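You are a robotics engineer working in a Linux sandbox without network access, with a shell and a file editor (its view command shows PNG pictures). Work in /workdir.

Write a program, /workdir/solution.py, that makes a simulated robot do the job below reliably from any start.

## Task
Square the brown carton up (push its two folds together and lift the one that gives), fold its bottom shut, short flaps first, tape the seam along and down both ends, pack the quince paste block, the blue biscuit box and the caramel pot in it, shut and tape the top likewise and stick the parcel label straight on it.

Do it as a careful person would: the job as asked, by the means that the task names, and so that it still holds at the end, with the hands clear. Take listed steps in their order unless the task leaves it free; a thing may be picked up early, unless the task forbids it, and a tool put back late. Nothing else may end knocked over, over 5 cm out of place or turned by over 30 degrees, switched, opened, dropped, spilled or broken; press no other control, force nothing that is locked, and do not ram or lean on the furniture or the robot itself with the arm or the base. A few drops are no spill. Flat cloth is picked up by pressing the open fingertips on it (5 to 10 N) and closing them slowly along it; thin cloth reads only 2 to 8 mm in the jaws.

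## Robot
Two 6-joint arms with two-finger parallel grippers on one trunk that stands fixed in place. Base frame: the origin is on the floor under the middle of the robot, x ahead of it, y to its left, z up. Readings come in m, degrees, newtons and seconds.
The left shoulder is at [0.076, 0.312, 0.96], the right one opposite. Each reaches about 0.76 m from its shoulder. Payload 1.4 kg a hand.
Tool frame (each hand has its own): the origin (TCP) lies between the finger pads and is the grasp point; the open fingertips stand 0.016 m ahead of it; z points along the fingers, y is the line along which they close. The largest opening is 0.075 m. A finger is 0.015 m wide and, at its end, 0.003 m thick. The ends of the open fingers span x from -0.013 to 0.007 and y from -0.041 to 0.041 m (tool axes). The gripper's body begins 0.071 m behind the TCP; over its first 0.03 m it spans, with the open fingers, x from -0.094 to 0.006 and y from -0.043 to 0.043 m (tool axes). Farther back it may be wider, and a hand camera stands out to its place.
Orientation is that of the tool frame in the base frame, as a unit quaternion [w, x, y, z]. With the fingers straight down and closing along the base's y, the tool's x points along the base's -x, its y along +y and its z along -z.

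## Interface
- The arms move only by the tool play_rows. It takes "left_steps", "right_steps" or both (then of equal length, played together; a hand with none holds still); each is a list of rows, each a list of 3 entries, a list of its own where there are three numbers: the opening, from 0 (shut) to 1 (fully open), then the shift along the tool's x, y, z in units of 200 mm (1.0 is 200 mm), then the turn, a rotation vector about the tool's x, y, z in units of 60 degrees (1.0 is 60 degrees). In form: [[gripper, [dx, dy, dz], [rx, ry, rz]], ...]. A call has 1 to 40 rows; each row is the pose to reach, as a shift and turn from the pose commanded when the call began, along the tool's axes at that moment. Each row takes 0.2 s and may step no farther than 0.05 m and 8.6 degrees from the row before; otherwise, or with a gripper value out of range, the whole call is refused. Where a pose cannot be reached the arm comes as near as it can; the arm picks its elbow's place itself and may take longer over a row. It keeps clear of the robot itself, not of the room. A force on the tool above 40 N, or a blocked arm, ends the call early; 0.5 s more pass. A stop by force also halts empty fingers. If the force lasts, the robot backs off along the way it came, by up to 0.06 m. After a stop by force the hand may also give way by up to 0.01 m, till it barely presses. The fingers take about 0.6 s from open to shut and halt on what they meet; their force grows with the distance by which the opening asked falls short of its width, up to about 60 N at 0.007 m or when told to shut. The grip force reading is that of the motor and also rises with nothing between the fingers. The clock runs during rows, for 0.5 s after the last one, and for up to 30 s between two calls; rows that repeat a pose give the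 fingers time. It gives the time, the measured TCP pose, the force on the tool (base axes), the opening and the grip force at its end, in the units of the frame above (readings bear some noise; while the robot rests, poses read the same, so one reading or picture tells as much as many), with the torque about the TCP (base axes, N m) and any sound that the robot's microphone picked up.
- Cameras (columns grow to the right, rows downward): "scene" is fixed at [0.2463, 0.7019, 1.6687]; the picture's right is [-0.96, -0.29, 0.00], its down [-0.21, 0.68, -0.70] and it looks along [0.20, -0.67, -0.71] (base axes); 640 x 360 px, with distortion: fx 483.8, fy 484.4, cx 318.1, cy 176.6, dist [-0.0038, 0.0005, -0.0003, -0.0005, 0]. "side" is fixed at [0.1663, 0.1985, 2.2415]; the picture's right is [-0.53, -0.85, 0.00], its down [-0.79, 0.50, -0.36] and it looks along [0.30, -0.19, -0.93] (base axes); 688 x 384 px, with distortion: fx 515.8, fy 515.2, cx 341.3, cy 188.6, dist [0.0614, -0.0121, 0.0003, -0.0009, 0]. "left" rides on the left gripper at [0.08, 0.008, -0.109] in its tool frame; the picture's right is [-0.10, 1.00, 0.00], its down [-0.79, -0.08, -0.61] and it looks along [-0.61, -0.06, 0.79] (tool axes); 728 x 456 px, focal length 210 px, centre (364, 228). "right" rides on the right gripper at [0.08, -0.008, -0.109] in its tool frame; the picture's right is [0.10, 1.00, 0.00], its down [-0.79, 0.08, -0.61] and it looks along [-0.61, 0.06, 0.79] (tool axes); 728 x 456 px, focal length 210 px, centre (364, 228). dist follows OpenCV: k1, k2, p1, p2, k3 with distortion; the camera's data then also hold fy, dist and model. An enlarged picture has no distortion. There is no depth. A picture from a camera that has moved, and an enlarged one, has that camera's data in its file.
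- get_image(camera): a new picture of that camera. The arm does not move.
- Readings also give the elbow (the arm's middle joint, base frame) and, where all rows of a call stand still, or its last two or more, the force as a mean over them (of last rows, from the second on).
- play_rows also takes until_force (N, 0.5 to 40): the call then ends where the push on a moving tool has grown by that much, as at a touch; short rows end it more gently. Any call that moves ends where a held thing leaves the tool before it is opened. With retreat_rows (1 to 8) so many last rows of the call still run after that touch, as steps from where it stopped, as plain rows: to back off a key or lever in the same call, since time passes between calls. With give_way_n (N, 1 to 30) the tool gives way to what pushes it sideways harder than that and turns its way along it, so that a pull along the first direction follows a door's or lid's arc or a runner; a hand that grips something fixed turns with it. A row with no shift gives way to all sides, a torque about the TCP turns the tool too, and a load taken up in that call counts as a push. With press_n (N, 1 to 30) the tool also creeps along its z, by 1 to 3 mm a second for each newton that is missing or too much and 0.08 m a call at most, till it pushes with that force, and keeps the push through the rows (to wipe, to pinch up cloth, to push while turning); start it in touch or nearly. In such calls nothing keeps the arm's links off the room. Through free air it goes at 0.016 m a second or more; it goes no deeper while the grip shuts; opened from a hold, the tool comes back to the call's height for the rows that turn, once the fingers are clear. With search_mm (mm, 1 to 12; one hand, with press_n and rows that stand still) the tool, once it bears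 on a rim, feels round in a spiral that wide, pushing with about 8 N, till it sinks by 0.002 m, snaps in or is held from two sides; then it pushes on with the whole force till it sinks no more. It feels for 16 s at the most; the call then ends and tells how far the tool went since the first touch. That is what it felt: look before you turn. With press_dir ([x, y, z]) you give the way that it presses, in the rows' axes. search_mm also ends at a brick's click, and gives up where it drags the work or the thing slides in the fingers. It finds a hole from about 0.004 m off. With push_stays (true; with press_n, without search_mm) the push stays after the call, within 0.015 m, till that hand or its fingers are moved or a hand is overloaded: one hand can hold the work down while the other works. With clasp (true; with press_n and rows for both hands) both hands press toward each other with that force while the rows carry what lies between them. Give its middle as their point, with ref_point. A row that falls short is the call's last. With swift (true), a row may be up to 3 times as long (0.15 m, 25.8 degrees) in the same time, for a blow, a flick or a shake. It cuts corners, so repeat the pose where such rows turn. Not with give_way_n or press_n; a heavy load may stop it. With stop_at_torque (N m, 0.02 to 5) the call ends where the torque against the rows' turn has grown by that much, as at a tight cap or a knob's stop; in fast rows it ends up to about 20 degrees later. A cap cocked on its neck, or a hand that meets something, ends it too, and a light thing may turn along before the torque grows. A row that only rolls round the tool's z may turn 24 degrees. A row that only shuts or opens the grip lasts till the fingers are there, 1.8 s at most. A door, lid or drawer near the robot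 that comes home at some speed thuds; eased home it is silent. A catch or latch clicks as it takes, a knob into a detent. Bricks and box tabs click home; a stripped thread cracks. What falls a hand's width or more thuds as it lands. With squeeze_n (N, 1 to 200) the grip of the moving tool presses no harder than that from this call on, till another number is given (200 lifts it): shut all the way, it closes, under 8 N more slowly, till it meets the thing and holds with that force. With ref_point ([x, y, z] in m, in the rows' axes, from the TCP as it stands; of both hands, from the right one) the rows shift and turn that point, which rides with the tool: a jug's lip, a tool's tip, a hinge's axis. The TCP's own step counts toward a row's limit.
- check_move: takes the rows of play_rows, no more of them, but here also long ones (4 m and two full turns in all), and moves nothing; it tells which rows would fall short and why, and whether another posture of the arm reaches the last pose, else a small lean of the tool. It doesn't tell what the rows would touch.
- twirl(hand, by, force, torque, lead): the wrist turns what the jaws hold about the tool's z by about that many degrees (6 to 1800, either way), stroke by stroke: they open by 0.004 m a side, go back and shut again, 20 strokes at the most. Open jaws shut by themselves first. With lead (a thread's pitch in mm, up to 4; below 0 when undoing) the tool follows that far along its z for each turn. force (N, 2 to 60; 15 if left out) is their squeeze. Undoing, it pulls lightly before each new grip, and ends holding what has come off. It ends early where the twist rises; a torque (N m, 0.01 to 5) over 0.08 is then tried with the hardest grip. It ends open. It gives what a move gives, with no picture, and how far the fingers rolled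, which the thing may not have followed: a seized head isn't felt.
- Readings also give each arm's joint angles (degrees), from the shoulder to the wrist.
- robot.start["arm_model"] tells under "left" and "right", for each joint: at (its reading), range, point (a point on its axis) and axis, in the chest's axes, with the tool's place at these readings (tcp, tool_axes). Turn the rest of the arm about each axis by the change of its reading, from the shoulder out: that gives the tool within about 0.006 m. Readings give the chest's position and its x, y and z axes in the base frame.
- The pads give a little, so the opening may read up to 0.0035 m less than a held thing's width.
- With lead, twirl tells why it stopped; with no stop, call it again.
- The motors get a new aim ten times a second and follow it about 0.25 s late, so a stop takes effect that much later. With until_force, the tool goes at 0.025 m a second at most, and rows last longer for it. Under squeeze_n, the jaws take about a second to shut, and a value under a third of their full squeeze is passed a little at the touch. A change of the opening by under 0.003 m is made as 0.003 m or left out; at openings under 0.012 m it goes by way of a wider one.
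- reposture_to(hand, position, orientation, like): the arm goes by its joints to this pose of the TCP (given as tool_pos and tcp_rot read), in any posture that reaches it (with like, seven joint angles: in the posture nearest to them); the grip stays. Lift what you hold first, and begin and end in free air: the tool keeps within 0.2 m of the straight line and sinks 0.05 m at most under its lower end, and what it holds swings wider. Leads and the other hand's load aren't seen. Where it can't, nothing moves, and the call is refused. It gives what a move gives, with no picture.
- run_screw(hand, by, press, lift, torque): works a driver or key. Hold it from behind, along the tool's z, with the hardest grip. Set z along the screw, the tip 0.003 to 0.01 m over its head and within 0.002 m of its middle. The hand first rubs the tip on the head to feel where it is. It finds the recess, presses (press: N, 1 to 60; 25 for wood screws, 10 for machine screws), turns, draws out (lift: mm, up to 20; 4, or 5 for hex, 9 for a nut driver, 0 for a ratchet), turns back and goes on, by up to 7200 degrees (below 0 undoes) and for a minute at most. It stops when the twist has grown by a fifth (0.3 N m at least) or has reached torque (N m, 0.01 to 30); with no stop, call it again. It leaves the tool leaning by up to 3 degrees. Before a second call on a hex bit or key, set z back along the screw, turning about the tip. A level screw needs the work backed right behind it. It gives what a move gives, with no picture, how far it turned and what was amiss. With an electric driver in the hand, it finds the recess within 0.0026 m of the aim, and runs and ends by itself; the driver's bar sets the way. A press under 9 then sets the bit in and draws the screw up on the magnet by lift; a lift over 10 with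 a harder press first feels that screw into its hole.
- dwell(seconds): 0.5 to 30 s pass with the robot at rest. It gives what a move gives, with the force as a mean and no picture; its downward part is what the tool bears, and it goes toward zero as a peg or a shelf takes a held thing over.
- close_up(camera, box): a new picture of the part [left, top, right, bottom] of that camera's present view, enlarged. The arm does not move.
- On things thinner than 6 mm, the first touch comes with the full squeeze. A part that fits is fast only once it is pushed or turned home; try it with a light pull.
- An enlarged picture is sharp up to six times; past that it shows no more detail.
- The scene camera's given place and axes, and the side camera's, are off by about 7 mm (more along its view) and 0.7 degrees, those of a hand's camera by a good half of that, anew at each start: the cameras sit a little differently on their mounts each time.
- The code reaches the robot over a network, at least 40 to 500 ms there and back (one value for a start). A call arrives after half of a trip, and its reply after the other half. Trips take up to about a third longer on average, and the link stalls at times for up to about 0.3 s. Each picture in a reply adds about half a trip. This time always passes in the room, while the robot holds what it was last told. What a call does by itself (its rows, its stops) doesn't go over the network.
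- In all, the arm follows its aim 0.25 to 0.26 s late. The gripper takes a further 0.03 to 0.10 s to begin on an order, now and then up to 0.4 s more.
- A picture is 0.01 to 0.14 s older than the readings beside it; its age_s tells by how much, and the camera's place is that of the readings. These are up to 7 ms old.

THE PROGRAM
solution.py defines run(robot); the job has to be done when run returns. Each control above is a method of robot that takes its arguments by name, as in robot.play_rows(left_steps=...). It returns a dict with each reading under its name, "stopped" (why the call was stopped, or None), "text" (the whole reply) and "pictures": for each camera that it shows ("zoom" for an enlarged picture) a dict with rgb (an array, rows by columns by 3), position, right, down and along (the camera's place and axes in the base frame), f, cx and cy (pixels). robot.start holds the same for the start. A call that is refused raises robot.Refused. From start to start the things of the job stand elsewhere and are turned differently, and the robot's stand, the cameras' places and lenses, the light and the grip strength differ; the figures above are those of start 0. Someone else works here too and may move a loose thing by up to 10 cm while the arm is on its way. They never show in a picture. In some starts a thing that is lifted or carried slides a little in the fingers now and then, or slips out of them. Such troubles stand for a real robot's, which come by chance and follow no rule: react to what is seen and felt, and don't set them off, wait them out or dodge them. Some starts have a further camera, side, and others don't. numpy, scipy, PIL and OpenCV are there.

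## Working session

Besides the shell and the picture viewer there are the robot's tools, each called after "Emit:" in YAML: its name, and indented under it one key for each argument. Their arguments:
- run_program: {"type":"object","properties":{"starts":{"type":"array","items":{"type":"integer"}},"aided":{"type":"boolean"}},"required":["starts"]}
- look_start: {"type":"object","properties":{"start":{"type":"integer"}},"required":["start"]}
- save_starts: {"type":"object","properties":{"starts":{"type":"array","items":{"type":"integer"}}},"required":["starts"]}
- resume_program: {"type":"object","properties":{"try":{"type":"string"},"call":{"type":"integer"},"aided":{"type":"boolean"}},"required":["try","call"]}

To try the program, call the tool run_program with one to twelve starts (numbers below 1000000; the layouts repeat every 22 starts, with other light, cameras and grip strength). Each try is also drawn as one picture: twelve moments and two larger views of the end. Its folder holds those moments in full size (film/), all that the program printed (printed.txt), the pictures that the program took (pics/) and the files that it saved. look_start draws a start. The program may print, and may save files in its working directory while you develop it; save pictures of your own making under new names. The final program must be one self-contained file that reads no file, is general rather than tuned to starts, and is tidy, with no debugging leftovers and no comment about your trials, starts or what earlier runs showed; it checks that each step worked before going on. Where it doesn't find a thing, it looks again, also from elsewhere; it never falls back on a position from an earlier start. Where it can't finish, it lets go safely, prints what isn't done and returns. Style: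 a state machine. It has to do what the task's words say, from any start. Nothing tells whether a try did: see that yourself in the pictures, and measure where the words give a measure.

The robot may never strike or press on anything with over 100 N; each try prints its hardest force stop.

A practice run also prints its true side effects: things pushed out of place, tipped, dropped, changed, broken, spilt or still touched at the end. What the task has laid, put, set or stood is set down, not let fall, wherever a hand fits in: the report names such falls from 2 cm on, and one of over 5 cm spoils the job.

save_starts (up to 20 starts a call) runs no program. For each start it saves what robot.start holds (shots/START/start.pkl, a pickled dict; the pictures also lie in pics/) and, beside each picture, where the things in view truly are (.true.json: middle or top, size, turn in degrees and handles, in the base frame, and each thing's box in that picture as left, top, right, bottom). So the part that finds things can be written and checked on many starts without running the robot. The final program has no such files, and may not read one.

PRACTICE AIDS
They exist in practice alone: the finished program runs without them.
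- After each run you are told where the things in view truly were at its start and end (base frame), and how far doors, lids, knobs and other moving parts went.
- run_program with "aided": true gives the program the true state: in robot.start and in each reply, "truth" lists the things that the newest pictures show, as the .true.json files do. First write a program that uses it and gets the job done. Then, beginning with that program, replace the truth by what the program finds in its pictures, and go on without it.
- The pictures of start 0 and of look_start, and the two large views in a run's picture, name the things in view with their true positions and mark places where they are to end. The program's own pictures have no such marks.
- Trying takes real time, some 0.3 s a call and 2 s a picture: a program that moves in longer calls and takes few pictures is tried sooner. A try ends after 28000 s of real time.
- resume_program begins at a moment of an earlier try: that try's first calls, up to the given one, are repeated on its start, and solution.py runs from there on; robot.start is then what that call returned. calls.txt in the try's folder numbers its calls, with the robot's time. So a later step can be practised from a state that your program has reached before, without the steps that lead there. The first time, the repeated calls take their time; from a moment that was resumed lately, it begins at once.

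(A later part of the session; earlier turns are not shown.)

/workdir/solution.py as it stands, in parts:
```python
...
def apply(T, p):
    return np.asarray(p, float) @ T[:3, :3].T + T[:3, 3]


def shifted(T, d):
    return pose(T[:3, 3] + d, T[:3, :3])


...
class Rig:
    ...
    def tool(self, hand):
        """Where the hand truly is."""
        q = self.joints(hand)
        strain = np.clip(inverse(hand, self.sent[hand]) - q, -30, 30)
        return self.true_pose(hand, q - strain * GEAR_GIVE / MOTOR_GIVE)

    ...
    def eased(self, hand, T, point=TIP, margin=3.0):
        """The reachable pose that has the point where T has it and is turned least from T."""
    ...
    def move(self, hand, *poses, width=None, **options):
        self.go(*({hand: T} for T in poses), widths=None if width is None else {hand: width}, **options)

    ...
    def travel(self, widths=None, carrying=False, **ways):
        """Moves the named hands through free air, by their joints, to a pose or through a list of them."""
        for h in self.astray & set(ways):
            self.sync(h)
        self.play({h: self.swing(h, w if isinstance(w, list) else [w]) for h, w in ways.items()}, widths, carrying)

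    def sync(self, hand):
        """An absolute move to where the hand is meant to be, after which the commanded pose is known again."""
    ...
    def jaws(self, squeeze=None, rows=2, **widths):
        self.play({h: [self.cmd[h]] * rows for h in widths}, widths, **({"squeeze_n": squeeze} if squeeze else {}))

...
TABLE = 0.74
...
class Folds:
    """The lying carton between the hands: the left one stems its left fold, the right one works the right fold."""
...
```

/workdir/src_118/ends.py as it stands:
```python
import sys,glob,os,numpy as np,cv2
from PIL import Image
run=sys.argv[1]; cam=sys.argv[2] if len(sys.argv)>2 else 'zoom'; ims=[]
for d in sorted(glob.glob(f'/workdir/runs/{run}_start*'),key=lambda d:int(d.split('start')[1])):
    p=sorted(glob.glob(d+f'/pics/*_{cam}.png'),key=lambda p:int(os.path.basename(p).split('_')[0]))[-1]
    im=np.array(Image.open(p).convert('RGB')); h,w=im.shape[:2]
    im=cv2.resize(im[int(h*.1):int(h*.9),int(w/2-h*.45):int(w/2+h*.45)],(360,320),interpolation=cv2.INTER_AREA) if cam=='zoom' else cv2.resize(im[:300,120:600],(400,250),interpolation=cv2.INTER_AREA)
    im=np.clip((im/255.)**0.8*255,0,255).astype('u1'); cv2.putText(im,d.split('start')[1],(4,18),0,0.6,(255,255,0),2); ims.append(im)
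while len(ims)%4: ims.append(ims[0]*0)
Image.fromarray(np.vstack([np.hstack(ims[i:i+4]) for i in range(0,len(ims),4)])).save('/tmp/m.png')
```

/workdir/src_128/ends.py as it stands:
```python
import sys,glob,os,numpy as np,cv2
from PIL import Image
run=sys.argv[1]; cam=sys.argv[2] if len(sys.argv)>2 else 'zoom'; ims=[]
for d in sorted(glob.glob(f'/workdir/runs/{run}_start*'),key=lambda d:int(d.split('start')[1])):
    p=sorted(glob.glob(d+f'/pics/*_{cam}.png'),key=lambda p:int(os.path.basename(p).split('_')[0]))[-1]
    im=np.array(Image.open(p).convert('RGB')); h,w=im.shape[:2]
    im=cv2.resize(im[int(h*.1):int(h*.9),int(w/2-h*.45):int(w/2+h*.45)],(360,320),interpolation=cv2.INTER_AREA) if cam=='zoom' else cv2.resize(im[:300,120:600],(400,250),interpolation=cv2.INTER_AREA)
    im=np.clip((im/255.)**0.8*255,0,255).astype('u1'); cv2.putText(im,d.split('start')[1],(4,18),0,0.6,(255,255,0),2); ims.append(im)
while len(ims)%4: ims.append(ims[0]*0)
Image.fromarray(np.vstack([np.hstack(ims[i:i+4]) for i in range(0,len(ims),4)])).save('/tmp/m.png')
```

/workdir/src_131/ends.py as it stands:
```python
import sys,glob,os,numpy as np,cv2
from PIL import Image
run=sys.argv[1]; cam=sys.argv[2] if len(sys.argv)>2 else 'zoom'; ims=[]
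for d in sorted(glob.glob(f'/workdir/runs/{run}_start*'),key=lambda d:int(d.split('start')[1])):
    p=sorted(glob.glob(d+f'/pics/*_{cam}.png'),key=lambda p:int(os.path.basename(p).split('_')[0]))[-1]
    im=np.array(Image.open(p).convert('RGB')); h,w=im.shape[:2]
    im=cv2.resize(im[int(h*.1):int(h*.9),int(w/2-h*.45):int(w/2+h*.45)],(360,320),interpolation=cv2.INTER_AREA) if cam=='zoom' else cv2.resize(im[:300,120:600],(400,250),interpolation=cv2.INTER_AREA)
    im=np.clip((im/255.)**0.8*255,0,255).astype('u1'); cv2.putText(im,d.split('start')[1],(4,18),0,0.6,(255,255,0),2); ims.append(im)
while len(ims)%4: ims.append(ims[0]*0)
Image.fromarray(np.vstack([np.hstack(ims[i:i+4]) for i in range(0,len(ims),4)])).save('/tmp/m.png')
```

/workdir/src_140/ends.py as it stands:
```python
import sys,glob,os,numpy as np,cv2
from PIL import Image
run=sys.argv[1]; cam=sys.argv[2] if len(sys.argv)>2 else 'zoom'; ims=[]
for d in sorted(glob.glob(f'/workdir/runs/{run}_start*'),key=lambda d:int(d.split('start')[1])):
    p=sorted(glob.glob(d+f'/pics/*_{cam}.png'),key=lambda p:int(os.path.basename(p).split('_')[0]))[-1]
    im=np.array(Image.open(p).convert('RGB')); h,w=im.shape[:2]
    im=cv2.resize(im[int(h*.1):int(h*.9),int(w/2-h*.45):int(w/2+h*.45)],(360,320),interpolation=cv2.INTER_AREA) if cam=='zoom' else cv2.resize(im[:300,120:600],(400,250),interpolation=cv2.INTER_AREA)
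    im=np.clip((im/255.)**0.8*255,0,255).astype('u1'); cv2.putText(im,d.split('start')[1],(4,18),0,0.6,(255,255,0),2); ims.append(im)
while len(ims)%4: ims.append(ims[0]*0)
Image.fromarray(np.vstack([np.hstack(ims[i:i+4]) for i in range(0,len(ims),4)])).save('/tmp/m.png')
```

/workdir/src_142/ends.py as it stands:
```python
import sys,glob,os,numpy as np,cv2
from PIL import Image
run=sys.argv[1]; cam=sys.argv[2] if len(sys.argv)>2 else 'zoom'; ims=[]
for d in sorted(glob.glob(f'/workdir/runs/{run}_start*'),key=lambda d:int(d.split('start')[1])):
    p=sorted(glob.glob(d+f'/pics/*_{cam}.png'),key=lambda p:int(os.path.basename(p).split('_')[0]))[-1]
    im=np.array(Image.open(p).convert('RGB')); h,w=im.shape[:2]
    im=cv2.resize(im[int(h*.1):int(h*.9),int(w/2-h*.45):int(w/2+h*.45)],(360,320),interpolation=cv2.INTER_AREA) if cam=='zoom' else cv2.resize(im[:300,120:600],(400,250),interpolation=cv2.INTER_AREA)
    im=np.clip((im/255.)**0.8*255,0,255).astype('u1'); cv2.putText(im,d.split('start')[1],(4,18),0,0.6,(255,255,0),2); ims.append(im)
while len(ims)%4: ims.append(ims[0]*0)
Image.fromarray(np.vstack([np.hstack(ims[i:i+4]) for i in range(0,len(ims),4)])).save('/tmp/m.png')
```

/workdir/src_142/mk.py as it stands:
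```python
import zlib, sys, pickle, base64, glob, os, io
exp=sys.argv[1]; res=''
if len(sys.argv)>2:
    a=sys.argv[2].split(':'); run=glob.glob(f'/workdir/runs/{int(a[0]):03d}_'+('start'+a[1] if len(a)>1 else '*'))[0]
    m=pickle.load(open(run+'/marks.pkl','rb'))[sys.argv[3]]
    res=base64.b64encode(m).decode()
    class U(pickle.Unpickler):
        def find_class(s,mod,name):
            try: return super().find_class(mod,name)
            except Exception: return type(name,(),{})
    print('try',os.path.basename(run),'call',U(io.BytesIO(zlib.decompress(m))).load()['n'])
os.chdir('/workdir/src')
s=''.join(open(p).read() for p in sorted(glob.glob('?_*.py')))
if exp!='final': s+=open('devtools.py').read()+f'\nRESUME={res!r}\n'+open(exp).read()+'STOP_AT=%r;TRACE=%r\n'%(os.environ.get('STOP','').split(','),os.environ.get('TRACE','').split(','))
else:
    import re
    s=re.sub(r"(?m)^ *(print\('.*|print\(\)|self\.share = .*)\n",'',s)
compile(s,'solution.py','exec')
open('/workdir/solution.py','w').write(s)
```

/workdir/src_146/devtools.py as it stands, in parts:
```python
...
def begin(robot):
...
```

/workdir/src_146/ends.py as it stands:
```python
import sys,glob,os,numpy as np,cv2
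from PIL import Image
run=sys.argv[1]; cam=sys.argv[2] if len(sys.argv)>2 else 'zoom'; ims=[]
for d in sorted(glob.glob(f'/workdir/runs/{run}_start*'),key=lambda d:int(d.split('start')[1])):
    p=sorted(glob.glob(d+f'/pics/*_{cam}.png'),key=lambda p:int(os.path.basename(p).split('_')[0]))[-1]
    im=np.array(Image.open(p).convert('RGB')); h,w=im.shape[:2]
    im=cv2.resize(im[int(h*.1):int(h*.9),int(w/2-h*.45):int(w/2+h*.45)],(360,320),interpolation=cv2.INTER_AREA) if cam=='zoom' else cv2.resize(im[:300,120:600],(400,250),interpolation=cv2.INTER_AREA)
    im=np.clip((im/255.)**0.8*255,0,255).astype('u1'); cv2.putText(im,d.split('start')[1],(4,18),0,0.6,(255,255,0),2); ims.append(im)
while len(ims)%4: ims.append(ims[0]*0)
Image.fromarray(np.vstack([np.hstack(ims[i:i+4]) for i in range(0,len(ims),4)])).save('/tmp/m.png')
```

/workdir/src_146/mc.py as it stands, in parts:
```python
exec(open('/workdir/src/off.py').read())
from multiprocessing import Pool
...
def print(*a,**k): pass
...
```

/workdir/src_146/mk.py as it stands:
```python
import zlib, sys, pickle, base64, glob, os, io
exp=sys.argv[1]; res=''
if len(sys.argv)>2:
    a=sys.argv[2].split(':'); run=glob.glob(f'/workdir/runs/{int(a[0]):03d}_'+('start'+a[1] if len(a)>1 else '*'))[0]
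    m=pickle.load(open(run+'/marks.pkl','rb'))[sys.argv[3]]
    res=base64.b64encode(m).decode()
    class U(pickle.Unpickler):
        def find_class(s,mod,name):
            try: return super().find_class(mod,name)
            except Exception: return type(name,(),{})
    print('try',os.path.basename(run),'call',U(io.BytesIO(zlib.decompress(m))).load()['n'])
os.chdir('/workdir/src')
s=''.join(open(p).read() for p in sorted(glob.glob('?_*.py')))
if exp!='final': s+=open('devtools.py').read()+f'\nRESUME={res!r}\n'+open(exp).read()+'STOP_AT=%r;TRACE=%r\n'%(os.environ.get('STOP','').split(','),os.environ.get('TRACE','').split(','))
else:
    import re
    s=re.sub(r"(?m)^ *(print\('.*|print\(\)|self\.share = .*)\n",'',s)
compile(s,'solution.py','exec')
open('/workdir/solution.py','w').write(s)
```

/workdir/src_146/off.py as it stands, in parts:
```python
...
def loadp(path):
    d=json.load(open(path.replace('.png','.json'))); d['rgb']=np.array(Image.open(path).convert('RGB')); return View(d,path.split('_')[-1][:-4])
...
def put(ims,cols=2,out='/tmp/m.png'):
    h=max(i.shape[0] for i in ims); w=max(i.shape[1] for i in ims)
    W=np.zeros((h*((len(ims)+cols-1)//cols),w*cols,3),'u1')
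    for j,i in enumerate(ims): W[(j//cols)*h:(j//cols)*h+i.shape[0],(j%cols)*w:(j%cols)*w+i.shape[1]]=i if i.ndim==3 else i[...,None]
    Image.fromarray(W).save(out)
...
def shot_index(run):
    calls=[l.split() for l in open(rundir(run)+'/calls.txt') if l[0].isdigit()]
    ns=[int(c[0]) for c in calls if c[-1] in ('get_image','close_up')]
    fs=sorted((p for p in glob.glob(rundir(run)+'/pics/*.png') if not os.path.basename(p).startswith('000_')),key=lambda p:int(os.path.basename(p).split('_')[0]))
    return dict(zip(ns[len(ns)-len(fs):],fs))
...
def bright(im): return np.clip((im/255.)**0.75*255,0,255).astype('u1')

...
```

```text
truly, at the end (base frame, m): brown carton middle [0.502, -0.107, 0.792], turned -9.0 degrees; quince paste block middle [0.506, -0.183, 0.806], turned 171.0 degrees; brown carton inside top [0.491, -0.178, 0.748], turned -9.0 degrees; blue biscuit box middle [0.517, -0.182, 0.767], turned 171.0 degrees; caramel pot middle [0.428, -0.172, 0.771], turned -156.0 degrees; parcel label middle [0.494, -0.15, 0.845], turned -99.0 degrees; brown carton left top flap middle [0.421, -0.167, 0.839], turned to 89.9 degrees (shut 90.0, open 0.0); brown carton back top flap middle [0.486, -0.214, 0.843], turned to 90.2 degrees (shut 90.0, open 0.0); brown carton back wall middle [0.48, -0.249, 0.792], turned to 90.3 degrees (shut 90.0, open 0.0); brown carton left wall middle [0.385, -0.162, 0.792], turned to 89.7 degrees (shut 90.0, open 0.0); brown carton front top flap middle [0.496, -0.142, 0.843], turned to 90.2 degrees (shut 90.0, open 0.0); brown carton right top flap middle [0.561, -0.189, 0.839], turned to 89.9 degrees (shut 90.0, open 0.0); brown carton left bottom flap middle [0.421, -0.167, 0.745], turned to 89.7 degrees (shut 90.0, open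 0.0); brown carton back bottom flap middle [0.486, -0.214, 0.742], turned to 90.0 degrees (shut 90.0, open 0.0); brown carton right wall middle [0.597, -0.194, 0.792], turned to 89.7 degrees (shut 90.0, open 0.0); brown carton front bottom flap middle [0.496, -0.142, 0.742], turned to 90.0 degrees (shut 90.0, open 0.0)
truly, parts that move: brown carton left bottom flap turns from 90 (shut) to 0 (open) degrees: 0 at the start, 0 to 117.1 on the way, 89.7 at the end; brown carton front bottom flap turns from 90 (shut) to 0 (open) degrees: 0 at the start, -0.9 to 90.4 on the way, 90 at the end; brown carton left wall turns from 90 (shut) to 0 (open) degrees: 2 at the start, 2 to 135 on the way, 89.7 at the end; brown carton back bottom flap turns from 90 (shut) to 0 (open) degrees: 0 at the start, -12.6 to 90.4 on the way, 90 at the end; brown carton back wall turns from 90 (shut) to 0 (open) degrees: 178 at the start, 45 to 178 on the way, 90.3 at the end; brown carton left top flap turns from 90 (shut) to 0 (open) degrees: 0 at the start, -74.3 to 117.3 on the way, 89.9 at the end; brown carton front top flap turns from 90 (shut) to 0 (open) degrees: 0 at the start, -20.8 to 90.4 on the way, 90.2 at the end; brown carton back top flap turns from 90 (shut) to 0 (open) degrees: 0 at the start, -16.6 to 90.4 on the way, 90.2 at the end
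The job is done.

start 214: the program ran to its end; ended at 1019 s after 579 calls; force stops 0; side effects: none; picture: runs/148_start214/film.png
truly, at the start (base frame, m): brown carton middle [0.548, -0.193, 0.742], turned -99.0 degrees; quince paste block middle [0.43, 0.005, 0.758], turned -6.0 degrees; brown carton inside top [0.504, -0.186, 0.813], turned -99.0 degrees; blue biscuit box middle [0.61, 0.052, 0.761], turned -167.0 degrees; caramel pot middle [0.384, 0.144, 0.764], turned 163.0 degrees; parcel label middle [0.715, 0.01, 0.815], turned -90.0 degrees; brown carton left bottom flap middle [0.472, -0.146, 0.748], turned to 0.0 degrees (shut 90.0, open 0.0); brown carton front bottom flap middle [0.463, -0.18, 0.742], turned to 0.0 degrees (shut 90.0, open 0.0); brown carton back bottom flap middle [0.442, -0.318, 0.751], turned to 0.0 degrees (shut 90.0, open 0.0); brown carton right bottom flap middle [0.441, -0.353, 0.744], turned to -0.0 degrees (shut 90.0, open 0.0); brown carton left wall middle [0.553, -0.158, 0.748], turned to 2.0 degrees (shut 90.0, open 0.0); brown carton back wall middle [0.527, -0.331, 0.751], turned to 178.0 degrees (shut 90.0, open 0.0); brown carton left top flap middle [0.635, -0.17, 0.748], turned to 0.0 degrees (shut 90.0, open 0.0); brown carton front top flap middle [0.633, -0.205, 0.742], turned to 0.0 degrees (shut 90.0, open 0.0)
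truly, at the end (base frame, m): brown carton middle [0.512, -0.1, 0.792], turned -9.0 degrees; quince paste block middle [0.551, -0.131, 0.773], turned 175.0 degrees; brown carton inside top [0.501, -0.171, 0.748], turned -9.0 degrees; blue biscuit box middle [0.531, -0.183, 0.768], turned -10.0 degrees; caramel pot middle [0.457, -0.121, 0.771], turned -166.0 degrees; parcel label middle [0.506, -0.145, 0.846], turned -98.0 degrees; brown carton left top flap middle [0.431, -0.16, 0.839], turned to 89.9 degrees (shut 90.0, open 0.0); brown carton back top flap middle [0.496, -0.207, 0.843], turned to 90.2 degrees (shut 90.0, open 0.0); brown carton left wall middle [0.395, -0.155, 0.792], turned to 89.6 degrees (shut 90.0, open 0.0); brown carton back wall middle [0.491, -0.242, 0.792], turned to 90.4 degrees (shut 90.0, open 0.0); brown carton front top flap middle [0.506, -0.136, 0.843], turned to 90.2 degrees (shut 90.0, open 0.0); brown carton right top flap middle [0.571, -0.182, 0.839], turned to 89.9 degrees (shut 90.0, open 0.0); brown carton left bottom flap middle [0.431, -0.16, 0.745], turned to 89.7 degrees (shut 90.0, open 0.0); brown carton back bottom flap middle [0.496, -0.207, 0.742], turned to 90.0 degrees (shut 90.0, open 0.0); brown carton right wall middle [0.607, -0.188, 0.792], turned to 89.6 degrees (shut 90.0, open 0.0); brown carton front bottom flap middle [0.506, -0.136, 0.742], turned to 90.0 degrees (shut 90.0, open 0.0)
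truly, parts that move: brown carton left bottom flap turns from 90 (shut) to 0 (open) degrees: 0 at the start, 0 to 117.9 on the way, 89.7 at the end; brown carton front bottom flap turns from 90 (shut) to 0 (open) degrees: 0 at the start, -0.7 to 90.4 on the way, 90 at the end; brown carton back bottom flap turns from 90 (shut) to 0 (open) degrees: 0 at the start, -12.4 to 90.4 on the way, 90 at the end; brown carton right bottom flap turns from 90 (shut) to 0 (open) degrees: -0 at the start, -0 to 117.8 on the way, 89.7 at the end; brown carton left wall turns from 90 (shut) to 0 (open) degrees: 2 at the start, 2 to 135 on the way, 89.6 at the end; brown carton back wall turns from 90 (shut) to 0 (open) degrees: 178 at the start, 45 to 178 on the way, 90.4 at the end; brown carton left top flap turns from 90 (shut) to 0 (open) degrees: 0 at the start, -71.5 to 117.6 on the way, 89.9 at the end; brown carton front top flap turns from 90 (shut) to 0 (open) degrees: 0 at the start, -21 to 90.4 on the way, 90.2 at the end
The job is done.

start 215: the program ran to its end; ended at 1046 s after 560 calls; force stops 0; side effects: none; picture: runs/148_start215/film.png
truly, at the start (base frame, m): brown carton middle [0.452, -0.148, 0.742], turned -76.0 degrees; quince paste block middle [0.464, 0.109, 0.758], turned -156.0 degrees; brown carton inside top [0.409, -0.16, 0.813], turned -76.0 degrees; blue biscuit box middle [0.675, 0.213, 0.761], turned -93.0 degrees; caramel pot middle [0.479, 0.22, 0.764], turned 71.0 degrees; parcel label middle [0.67, 0.068, 0.815], turned -93.0 degrees; brown carton left bottom flap middle [0.364, -0.135, 0.748], turned to 0.0 degrees (shut 90.0, open 0.0); brown carton front bottom flap middle [0.369, -0.17, 0.742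], turned to 0.0 degrees (shut 90.0, open 0.0); brown carton left wall middle [0.444, -0.114, 0.748], turned to 2.0 degrees (shut 90.0, open 0.0); brown carton back bottom flap middle [0.403, -0.305, 0.751], turned to 0.0 degrees (shut 90.0, open 0.0); brown carton right bottom flap middle [0.416, -0.338, 0.744], turned to -0.0 degrees (shut 90.0, open 0.0); brown carton back wall middle [0.487, -0.284, 0.751], turned to 178.0 degrees (shut 90.0, open 0.0); brown carton left top flap middle [0.523, -0.094, 0.748], turned to 0.0 degrees (shut 90.0, open 0.0); brown carton front top flap middle [0.536, -0.127, 0.742], turned to 0.0 degrees (shut 90.0, open 0.0); brown carton right wall middle [0.496, -0.318, 0.744], turned to 2.0 degrees (shut 90.0, open 0.0); brown carton back top flap middle [0.571, -0.263, 0.751], turned to 0.0 degrees (shut 90.0, open 0.0)
truly, at the end (base frame, m): brown carton middle [0.502, -0.099, 0.792], turned -9.0 degrees; quince paste block middle [0.51, -0.172, 0.806], turned -9.0 degrees; brown carton inside top [0.491, -0.17, 0.748], turned -9.0 degrees; blue biscuit box middle [0.518, -0.174, 0.768], turned -9.0 degrees; caramel pot middle [0.429, -0.161, 0.771], turned 76.0 degrees; parcel label middle [0.496, -0.141, 0.846], turned -99.0 degrees; brown carton left top flap middle [0.421, -0.159, 0.839], turned to 89.9 degrees (shut 90.0, open 0.0); brown carton back top flap middle [0.486, -0.206, 0.843], turned to 90.2 degrees (shut 90.0, open 0.0); brown carton back wall middle [0.481, -0.241, 0.792], turned to 90.5 degrees (shut 90.0, open 0.0); brown carton left wall middle [0.386, -0.153, 0.792], turned to 89.5 degrees (shut 90.0, open 0.0); brown carton front top flap middle [0.497, -0.134, 0.843], turned to 90.2 degrees (shut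 90.0, open 0.0); brown carton right top flap middle [0.562, -0.181, 0.839], turned to 89.9 degrees (shut 90.0, open 0.0); brown carton left bottom flap middle [0.421, -0.159, 0.745], turned to 89.7 degrees (shut 90.0, open 0.0); brown carton back bottom flap middle [0.486, -0.206, 0.742], turned to 90.0 degrees (shut 90.0, open 0.0); brown carton right wall middle [0.597, -0.187, 0.792], turned to 89.5 degrees (shut 90.0, open 0.0); brown carton front bottom flap middle [0.497, -0.134, 0.742], turned to 90.0 degrees (shut 90.0, open 0.0)
truly, parts that move: brown carton left bottom flap turns from 90 (shut) to 0 (open) degrees: 0 at the start, 0 to 117.4 on the way, 89.7 at the end; brown carton front bottom flap turns from 90 (shut) to 0 (open) degrees: 0 at the start, 0 to 90.4 on the way, 90 at the end; brown carton left wall turns from 90 (shut) to 0 (open) degrees: 2 at the start, 2 to 135 on the way, 89.5 at the end; brown carton back bottom flap turns from 90 (shut) to 0 (open) degrees: 0 at the start, -11.7 to 90.4 on the way, 90 at the end; brown carton right bottom flap turns from 90 (shut) to 0 (open) degrees: -0 at the start, -0 to 117.1 on the way, 89.7 at the end; brown carton back wall turns from 90 (shut) to 0 (open) degrees: 178 at the start, 45 to 178 on the way, 90.5 at the end; brown carton left top flap turns from 90 (shut) to 0 (open) degrees: 0 at the start, -80.6 to 117.5 on the way, 89.9 at the end; brown carton front top flap turns from 90 (shut) to 0 (open) degrees: 0 at the start, -20 to 90.4 on the way, 90.2 at the end
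The job is done.

start 216: the program ran to its end; ended at 919 s after 537 calls; force stops 0; side effects: none; picture: runs/148_start216/film.png
truly, at the start (base frame, m): brown carton middle [0.5, -0.276, 0.742], turned -76.0 degrees; quince paste block middle [0.38, -0.03, 0.758], turned 18.0 degrees; brown carton inside top [0.457, -0.287, 0.813], turned -76.0 degrees; blue biscuit box middle [0.501, -0.059, 0.761], turned -91.0 degrees; caramel pot middle [0.558, 0.065, 0.764], turned -84.0 degrees; parcel label middle [0.665, -0.085, 0.815], turned -72.0 degrees; brown carton left bottom flap middle [0.411, -0.263, 0.748], turned to 0.0 degrees (shut 90.0, open 0.0); brown carton front bottom flap middle [0.416, -0.298, 0.742], turned to 0.0 degrees (shut 90.0, open 0.0); brown carton left wall middle [0.491, -0.242, 0.748], turned to 2.0 degrees (shut 90.0, open 0.0); brown carton back bottom flap middle [0.451, -0.433, 0.751], turned to 0.0 degrees (shut 90.0, open 0.0); brown carton left top flap middle [0.571, -0.222, 0.748], turned to 0.0 degrees (shut 90.0, open 0.0); brown carton back wall middle [0.534, -0.412, 0.751], turned to 178.0 degrees (shut 90.0, open 0.0); brown carton front top flap middle [0.583, -0.255, 0.742], turned to 0.0 degrees (shut 90.0, open 0.0); brown carton back top flap middle [0.618, -0.39, 0.751], turned to 0.0 degrees (shut 90.0, open 0.0)
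truly, at the end (base frame, m): brown carton middle [0.498, -0.139, 0.792], turned -13.0 degrees; quince paste block middle [0.498, -0.215, 0.806], turned 167.0 degrees; brown carton inside top [0.481, -0.209, 0.748], turned -13.0 degrees; blue biscuit box middle [0.509, -0.217, 0.768], turned 167.0 degrees; caramel pot middle [0.414, -0.201, 0.771], turned -157.0 degrees; parcel label middle [0.492, -0.183, 0.845], turned -102.0 degrees; brown carton left top flap middle [0.412, -0.192, 0.839], turned to 89.9 degrees (shut 90.0, open 0.0); brown carton back top flap middle [0.474, -0.244, 0.843], turned to 90.2 degrees (shut 90.0, open 0.0); brown carton back wall middle [0.466, -0.279, 0.792], turned to 90.6 degrees (shut 90.0, open 0.0); brown carton left wall middle [0.378, -0.184, 0.792], turned to 89.4 degrees (shut 90.0, open 0.0); brown carton front top flap middle [0.49, -0.174, 0.843], turned to 90.2 degrees (shut 90.0, open 0.0); brown carton right top flap middle [0.551, -0.226, 0.839], turned to 89.9 degrees (shut 90.0, open 0.0); brown carton left bottom flap middle [0.412, -0.192, 0.745], turned to 89.7 degrees (shut 90.0, open 0.0); brown carton back bottom flap middle [0.474, -0.244, 0.742], turned to 90.0 degrees (shut 90.0, open 0.0); brown carton right wall middle [0.586, -0.234, 0.792], turned to 89.4 degrees (shut 90.0, open 0.0); brown carton front bottom flap middle [0.49, -0.174, 0.742], turned to 90.0 degrees (shut 90.0, open 0.0)
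truly, parts that move: brown carton left bottom flap turns from 90 (shut) to 0 (open) degrees: 0 at the start, 0 to 117.4 on the way, 89.7 at the end; brown carton front bottom flap turns from 90 (shut) to 0 (open) degrees: 0 at the start, -2.2 to 90.4 on the way, 90 at the end; brown carton left wall turns from 90 (shut) to 0 (open) degrees: 2 at the start, 2 to 135 on the way, 89.4 at the end; brown carton back bottom flap turns from 90 (shut) to 0 (open) degrees: 0 at the start, -11.7 to 90.3 on the way, 90 at the end; brown carton left top flap turns from 90 (shut) to 0 (open) degrees: 0 at the start, -74.8 to 117.6 on the way, 89.9 at the end; brown carton back wall turns from 90 (shut) to 0 (open) degrees: 178 at the start, 45 to 178 on the way, 90.6 at the end; brown carton front top flap turns from 90 (shut) to 0 (open) degrees: 0 at the start, -18.7 to 90.4 on the way, 90.2 at the end; brown carton back top flap turns from 90 (shut) to 0 (open) degrees: 0 at the start, -16.4 to 90.4 on the way, 90.2 at the end
The job is done.

start 217: the program ran to its end; ended at 1138 s after 543 calls; force stops 1, the hardest at 40 N; side effects: none; picture: runs/148_start217/film.png
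truly, at the start (base frame, m): brown carton middle [0.425, -0.08, 0.742], turned -90.0 degrees; quince paste block middle [0.511, 0.296, 0.758], turned -148.0 degrees; brown carton inside top [0.38, -0.08, 0.813], turned -90.0 degrees; blue biscuit box middle [0.32, 0.164, 0.761], turned 138.0 degrees; caramel pot middle [0.375, 0.326, 0.764], turned -109.0 degrees; parcel label middle [0.615, 0.11, 0.815], turned -90.0 degrees; brown carton left bottom flap middle [0.343, -0.045, 0.748], turned to 0.0 degrees (shut 90.0, open 0.0); brown carton front bottom flap middle [0.339, -0.08, 0.742], turned to 0.0 degrees (shut 90.0, open 0.0); brown carton left wall middle [0.425, -0.045, 0.748], turned to 2.0 degrees (shut 90.0, open 0.0); brown carton back bottom flap middle [0.339, -0.22, 0.751], turned to 0.0 degrees (shut 90.0, open 0.0); brown carton back wall middle [0.425, -0.22, 0.751], turned to 178.0 degrees (shut 90.0, open 0.0); brown carton left top flap middle [0.507, -0.045, 0.748], turned to 0.0 degrees (shut 90.0, open 0.0); brown carton front top flap middle [0.511, -0.08, 0.742], turned to 0.0 degrees (shut 90.0, open 0.0); label feeder middle [0.641, 0.11, 0.777], turned -90.0 degrees; brown carton back top flap middle [0.511, -0.22, 0.751], turned to 0.0 degrees (shut 90.0, open 0.0)
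truly, at the end (base frame, m): brown carton middle [0.478, -0.106, 0.792], turned -9.0 degrees; quince paste block middle [0.487, -0.181, 0.806], turned -9.0 degrees; brown carton inside top [0.466, -0.176, 0.748], turned -9.0 degrees; blue biscuit box middle [0.498, -0.18, 0.768], turned -9.0 degrees; caramel pot middle [0.404, -0.171, 0.771], turned 138.0 degrees; parcel label middle [0.469, -0.149, 0.845], turned -99.0 degrees; brown carton back top flap middle [0.461, -0.212, 0.843], turned to 90.2 degrees (shut 90.0, open 0.0); brown carton left top flap middle [0.396, -0.165, 0.839], turned to 89.9 degrees (shut 90.0, open 0.0); brown carton back wall middle [0.455, -0.247, 0.792], turned to 90.3 degrees (shut 90.0, open 0.0); brown carton left wall middle [0.361, -0.16, 0.792], turned to 89.7 degrees (shut 90.0, open 0.0); brown carton front top flap middle [0.472, -0.141, 0.843], turned to 90.2 degrees (shut 90.0, open 0.0); brown carton right top flap middle [0.537, -0.188, 0.839], turned to 89.9 degrees (shut 90.0, open 0.0); red tape gun middle [0.463, -0.468, 0.769], turned 9.0 degrees; brown carton left bottom flap middle [0.396, -0.165, 0.745], turned to 89.7 degrees (shut 90.0, open 0.0); brown carton back bottom flap middle [0.461, -0.212, 0.742], turned to 90.0 degrees (shut 90.0, open 0.0); brown carton right wall middle [0.572, -0.194, 0.792], turned to 89.7 degrees (shut 90.0, open 0.0)
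truly, parts that move: brown carton left bottom flap turns from 90 (shut) to 0 (open) degrees: 0 at the start, -0.1 to 117.5 on the way, 89.7 at the end; brown carton front bottom flap turns from 90 (shut) to 0 (open) degrees: 0 at the start, -1.1 to 90.4 on the way, 90 at the end; brown carton left wall turns from 90 (shut) to 0 (open) degrees: 2 at the start, 2 to 135 on the way, 89.7 at the end; brown carton back bottom flap turns from 90 (shut) to 0 (open) degrees: 0 at the start, -12.6 to 90.4 on the way, 90 at the end; brown carton back wall turns from 90 (shut) to 0 (open) degrees: 178 at the start, 45 to 178 on the way, 90.3 at the end; brown carton left top flap turns from 90 (shut) to 0 (open) degrees: 0 at the start, -75.7 to 117.6 on the way, 89.9 at the end; brown carton front top flap turns from 90 (shut) to 0 (open) degrees: 0 at the start, -19.3 to 90.4 on the way, 90.2 at the end; brown carton back top flap turns from 90 (shut) to 0 (open) degrees: 0 at the start, -14.9 to 90.4 on the way, 90.2 at the end
square: stopped in row 9 (left hand): the force on the tool passed its limit at 40 N (the readings are from after the stop); the commanded pose is now the measured one
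The job is done.

start 218: the program ran to its end; ended at 900 s after 523 calls; force stops 0; side effects: none; picture: runs/148_start218/film.png
truly, at the start (base frame, m): brown carton middle [0.493, -0.135, 0.742], turned -85.0 degrees; quince paste block middle [0.351, 0.084, 0.758], turned -114.0 degrees; brown carton inside top [0.448, -0.139, 0.813], turned -85.0 degrees; blue biscuit box middle [0.494, 0.097, 0.761], turned 32.0 degrees; caramel pot middle [0.385, 0.242, 0.764], turned -4.0 degrees; parcel label middle [0.63, 0.049, 0.815], turned -114.0 degrees; brown carton left bottom flap middle [0.407, -0.108, 0.748], turned to 0.0 degrees (shut 90.0, open 0.0); brown carton front bottom flap middle [0.407, -0.143, 0.742], turned to 0.0 degrees (shut 90.0, open 0.0); brown carton back bottom flap middle [0.42, -0.282, 0.751], turned to 0.0 degrees (shut 90.0, open 0.0); brown carton left wall middle [0.489, -0.1, 0.748], turned to 2.0 degrees (shut 90.0, open 0.0); brown carton right bottom flap middle [0.427, -0.317, 0.744], turned to -0.0 degrees (shut 90.0, open 0.0); brown carton back wall middle [0.506, -0.274, 0.751], turned to 178.0 degrees (shut 90.0, open 0.0); brown carton left top flap middle [0.571, -0.092, 0.748], turned to 0.0 degrees (shut 90.0, open 0.0); brown carton right wall middle [0.509, -0.309, 0.744], turned to 2.0 degrees (shut 90.0, open 0.0); brown carton front top flap middle [0.579, -0.127, 0.742], turned to 0.0 degrees (shut 90.0, open 0.0); brown carton back top flap middle [0.592, -0.266, 0.751], turned to 0.0 degrees (shut 90.0, open 0.0)
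truly, at the end (base frame, m): brown carton middle [0.499, -0.098, 0.792], turned -8.0 degrees; quince paste block middle [0.51, -0.172, 0.806], turned 172.0 degrees; brown carton inside top [0.489, -0.169, 0.748], turned -8.0 degrees; blue biscuit box middle [0.516, -0.176, 0.767], turned 172.0 degrees; caramel pot middle [0.427, -0.164, 0.771], turned -102.0 degrees; parcel label middle [0.494, -0.143, 0.845], turned -98.0 degrees; brown carton left top flap middle [0.419, -0.159, 0.839], turned to 89.9 degrees (shut 90.0, open 0.0); brown carton back top flap middle [0.485, -0.205, 0.843], turned to 90.2 degrees (shut 90.0, open 0.0); brown carton back wall middle [0.48, -0.241, 0.792], turned to 90.5 degrees (shut 90.0, open 0.0); brown carton left wall middle [0.384, -0.155, 0.792], turned to 89.5 degrees (shut 90.0, open 0.0); brown carton front top flap middle [0.494, -0.134, 0.843], turned to 90.3 degrees (shut 90.0, open 0.0); brown carton right top flap middle [0.56, -0.18, 0.839], turned to 89.9 degrees (shut 90.0, open 0.0); brown carton left bottom flap middle [0.419, -0.159, 0.745], turned to 89.7 degrees (shut 90.0, open 0.0); red tape gun middle [0.468, -0.513, 0.769], turned 4.0 degrees; brown carton back bottom flap middle [0.485, -0.205, 0.742], turned to 90.0 degrees (shut 90.0, open 0.0); brown carton right wall middle [0.596, -0.184, 0.792], turned to 89.5 degrees (shut 90.0, open 0.0)
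truly, parts that move: brown carton left bottom flap turns from 90 (shut) to 0 (open) degrees: 0 at the start, 0 to 117.3 on the way, 89.7 at the end; brown carton front bottom flap turns from 90 (shut) to 0 (open) degrees: 0 at the start, 0 to 90.4 on the way, 90 at the end; brown carton back bottom flap turns from 90 (shut) to 0 (open) degrees: 0 at the start, -12.5 to 90.4 on the way, 90 at the end; brown carton left wall turns from 90 (shut) to 0 (open) degrees: 2 at the start, 2 to 135 on the way, 89.5 at the end; brown carton right bottom flap turns from 90 (shut) to 0 (open) degrees: -0 at the start, -0 to 117.1 on the way, 89.7 at the end; brown carton back wall turns from 90 (shut) to 0 (open) degrees: 178 at the start, 45 to 178 on the way, 90.5 at the end; brown carton left top flap turns from 90 (shut) to 0 (open) degrees: 0 at the start, -71.6 to 117.2 on the way, 89.9 at the end; brown carton right wall turns from 90 (shut) to 0 (open) degrees: 2 at the start, 2 to 135 on the way, 89.5 at the end
The job is done.

start 219: the program ran to its end; ended at 932 s after 525 calls; force stops 0; side effects: none; picture: runs/148_start219/film.png
truly, at the start (base frame, m): brown carton middle [0.455, -0.134, 0.742], turned -63.0 degrees; quince paste block middle [0.389, 0.071, 0.758], turned 145.0 degrees; brown carton inside top [0.415, -0.154, 0.813], turned -63.0 degrees; blue biscuit box middle [0.535, 0.156, 0.761], turned 152.0 degrees; caramel pot middle [0.389, 0.191, 0.764], turned -143.0 degrees; parcel label middle [0.668, 0.186, 0.815], turned -100.0 degrees; brown carton left bottom flap middle [0.366, -0.14, 0.748], turned to 0.0 degrees (shut 90.0, open 0.0); brown carton front bottom flap middle [0.378, -0.173, 0.742], turned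 to 0.0 degrees (shut 90.0, open 0.0); brown carton left wall middle [0.439, -0.103, 0.748], turned to 2.0 degrees (shut 90.0, open 0.0); brown carton back bottom flap middle [0.441, -0.298, 0.751], turned to 0.0 degrees (shut 90.0, open 0.0); brown carton left top flap middle [0.513, -0.065, 0.748], turned to 0.0 degrees (shut 90.0, open 0.0); brown carton right bottom flap middle [0.46, -0.327, 0.744], turned to -0.0 degrees (shut 90.0, open 0.0); brown carton back wall middle [0.518, -0.259, 0.751], turned to 178.0 degrees (shut 90.0, open 0.0); brown carton front top flap middle [0.532, -0.095, 0.742], turned to 0.0 degrees (shut 90.0, open 0.0); brown carton right wall middle [0.534, -0.29, 0.744], turned to 2.0 degrees (shut 90.0, open 0.0); label feeder middle [0.694, 0.182, 0.777], turned -100.0 degrees
truly, at the end (base frame, m): brown carton middle [0.496, -0.107, 0.792], turned -10.0 degrees; quince paste block middle [0.503, -0.182, 0.806], turned -9.0 degrees; brown carton inside top [0.484, -0.178, 0.748], turned -10.0 degrees; blue biscuit box middle [0.517, -0.184, 0.768], turned -9.0 degrees; caramel pot middle [0.421, -0.17, 0.771], turned -122.0 degrees; parcel label middle [0.5, -0.157, 0.845], turned -99.0 degrees; brown carton left top flap middle [0.414, -0.166, 0.839], turned to 89.9 degrees (shut 90.0, open 0.0); brown carton back top flap middle [0.478, -0.214, 0.843], turned to 90.2 degrees (shut 90.0, open 0.0); brown carton back wall middle [0.472, -0.249, 0.792], turned to 90.2 degrees (shut 90.0, open 0.0); brown carton left wall middle [0.379, -0.16, 0.792], turned to 89.8 degrees (shut 90.0, open 0.0); brown carton front top flap middle [0.49, -0.142, 0.843], turned to 90.3 degrees (shut 90.0, open 0.0); brown carton right top flap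 middle [0.555, -0.19, 0.839], turned to 89.9 degrees (shut 90.0, open 0.0); brown carton left bottom flap middle [0.414, -0.166, 0.745], turned to 89.7 degrees (shut 90.0, open 0.0); brown carton back bottom flap middle [0.478, -0.214, 0.742], turned to 90.0 degrees (shut 90.0, open 0.0); brown carton right wall middle [0.59, -0.196, 0.792], turned to 89.8 degrees (shut 90.0, open 0.0); brown carton front bottom flap middle [0.49, -0.142, 0.742], turned to 90.0 degrees (shut 90.0, open 0.0)
truly, parts that move: brown carton left bottom flap turns from 90 (shut) to 0 (open) degrees: 0 at the start, 0 to 117.1 on the way, 89.7 at the end; brown carton front bottom flap turns from 90 (shut) to 0 (open) degrees: 0 at the start, -2.1 to 90.4 on the way, 90 at the end; brown carton left wall turns from 90 (shut) to 0 (open) degrees: 2 at the start, 2 to 135 on the way, 89.8 at the end; brown carton back bottom flap turns from 90 (shut) to 0 (open) degrees: 0 at the start, -12.1 to 90.4 on the way, 90 at the end; brown carton left top flap turns from 90 (shut) to 0 (open) degrees: 0 at the start, -79.6 to 117.6 on the way, 89.9 at the end; brown carton right bottom flap turns from 90 (shut) to 0 (open) degrees: -0 at the start, -0 to 117.4 on the way, 89.7 at the end; brown carton back wall turns from 90 (shut) to 0 (open) degrees: 178 at the start, 45 to 178 on the way, 90.2 at the end; brown carton front top flap turns from 90 (shut) to 0 (open) degrees: 0 at the start, -19.3 to 90.4 on the way, 90.3 at the end
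The job is done.
```

```bash
cd /workdir/src; python3 ends.py 148
```

```text
(no output)
```

View /tmp/m.png

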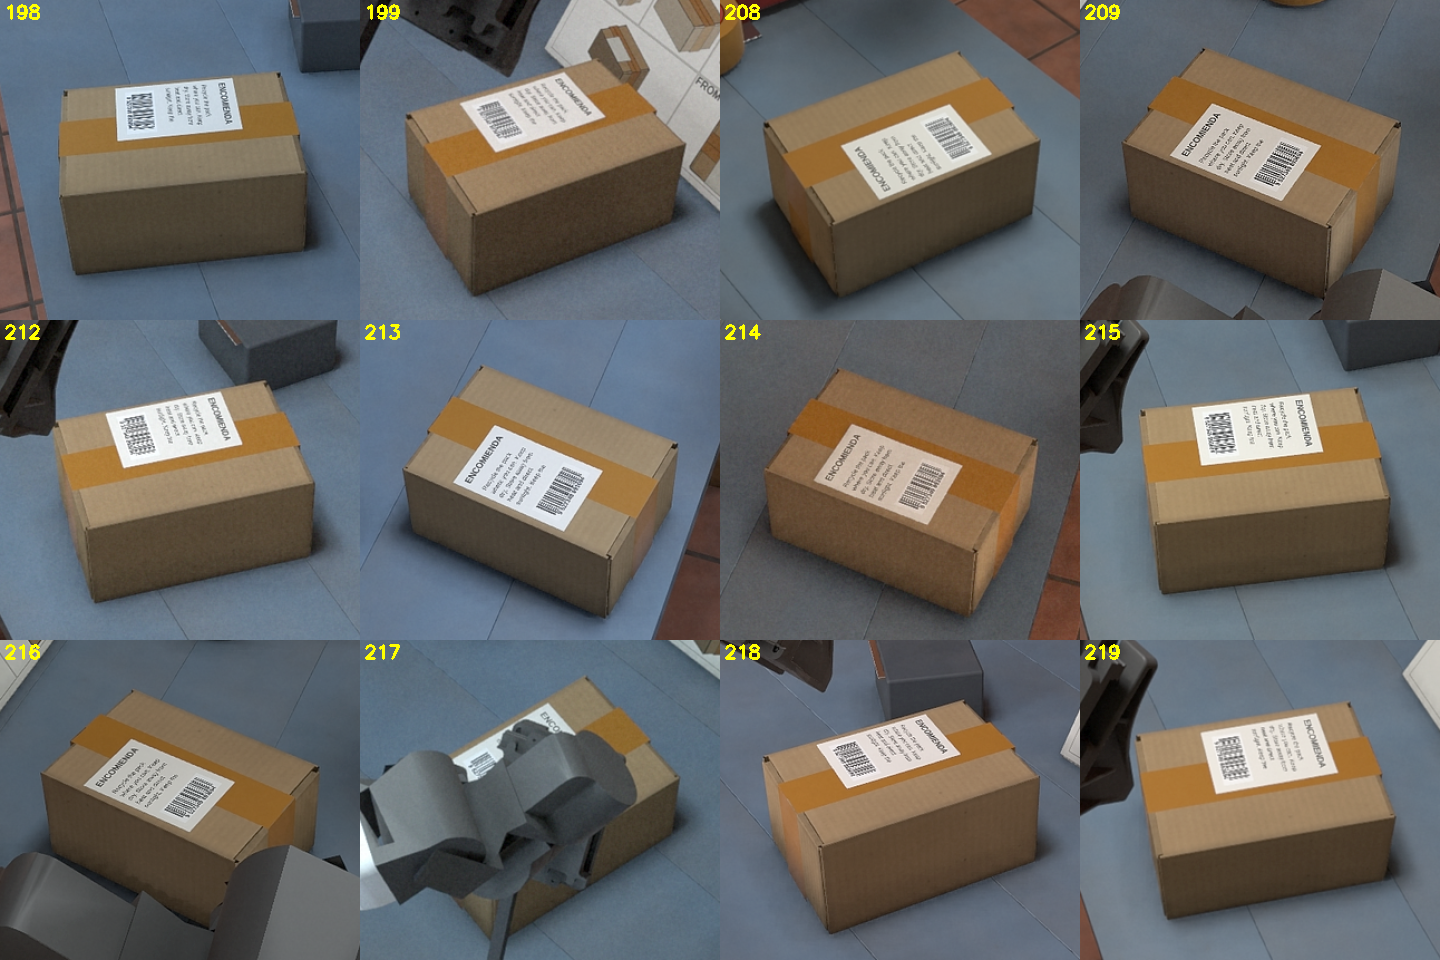

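```bash
cd /workdir; cp solution.py solution_148.py; rm -rf src_148; cp -r src src_148; cd src; cat > /tmp/a.py <<'E'
exec(open('/workdir/src/off.py').read())
I=shot_index('148:214')
zs=[c for c,p in I.items() if 'zoom' in p]
ims=[]
for c in zs[-30:]:
    im=cv2.resize(loadp(I[c]).rgb,(288,162)); im=bright(im); cv2.putText(im,str(c),(2,15),0,0.6,(255,255,0),2); ims.append(im)
put(ims,6)
E
python3 /tmp/a.py; sed -n '/^def begin/,/^def [a-z]*(/p' devtools.py | head -40
cat > xt.py <<'E'
import builtins
def run(robot):
    scene,rig,extra=begin(robot)
    f=Folds(scene); rng=np.random.default_rng(1)
    def at(up,d): return shifted(f.left,0.025*f.ey+up*Z+d)
    rig.travel({'left':0},left=[rig.eased('left',at(0.05,0))])
    for name,w,n in (('shut fast',0,7),('open fast',0.006,7),('shut slow',0,15),('open slow',0.006,15)):
        rig.jaws(left=w); out=[]
        for k in range(25):
            d=rng.uniform(-0.005,0.005,3)*(1,1,0.3)
            try: rig.move('left',at(0.05,d),at(0.05,d),*[at(u,d) for u in np.linspace(0.012,-0.008,n)],at(0.02,d),step=0.012)
            except Trouble as e:
                out.append(str(e)[11:18]+' z%.1f'%(1000*(apply(rig.tool('left'),(0,.003,.016))[2]-TABLE))); rig.move('left',at(0.03,d)); rig.sync('left')
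        builtins.print('RESULT',name,len(out),out)
E
python3 mk.py xt.py 140:176 square92
```

```text
def begin(robot):
    st = pickle.loads(zlib.decompress(base64.b64decode(RESUME))) if RESUME else None
    rig = Rig.__new__(Rig)
    spy = Spy(robot, st['n'] if st else 0)
    scene = Scene(rig)
    if st:
        rig.__dict__.update(st['rig']); rig.robot = spy; scene.__dict__.update(st['scene'])
        scene.overview = View.__new__(View); scene.overview.__dict__.update(st['ov'])
    else:
        rig.__init__(spy)
    return scene, rig, (st['extra'] if st else None)

def save(view, name, extra=None):
try 140_start176 call 92
```

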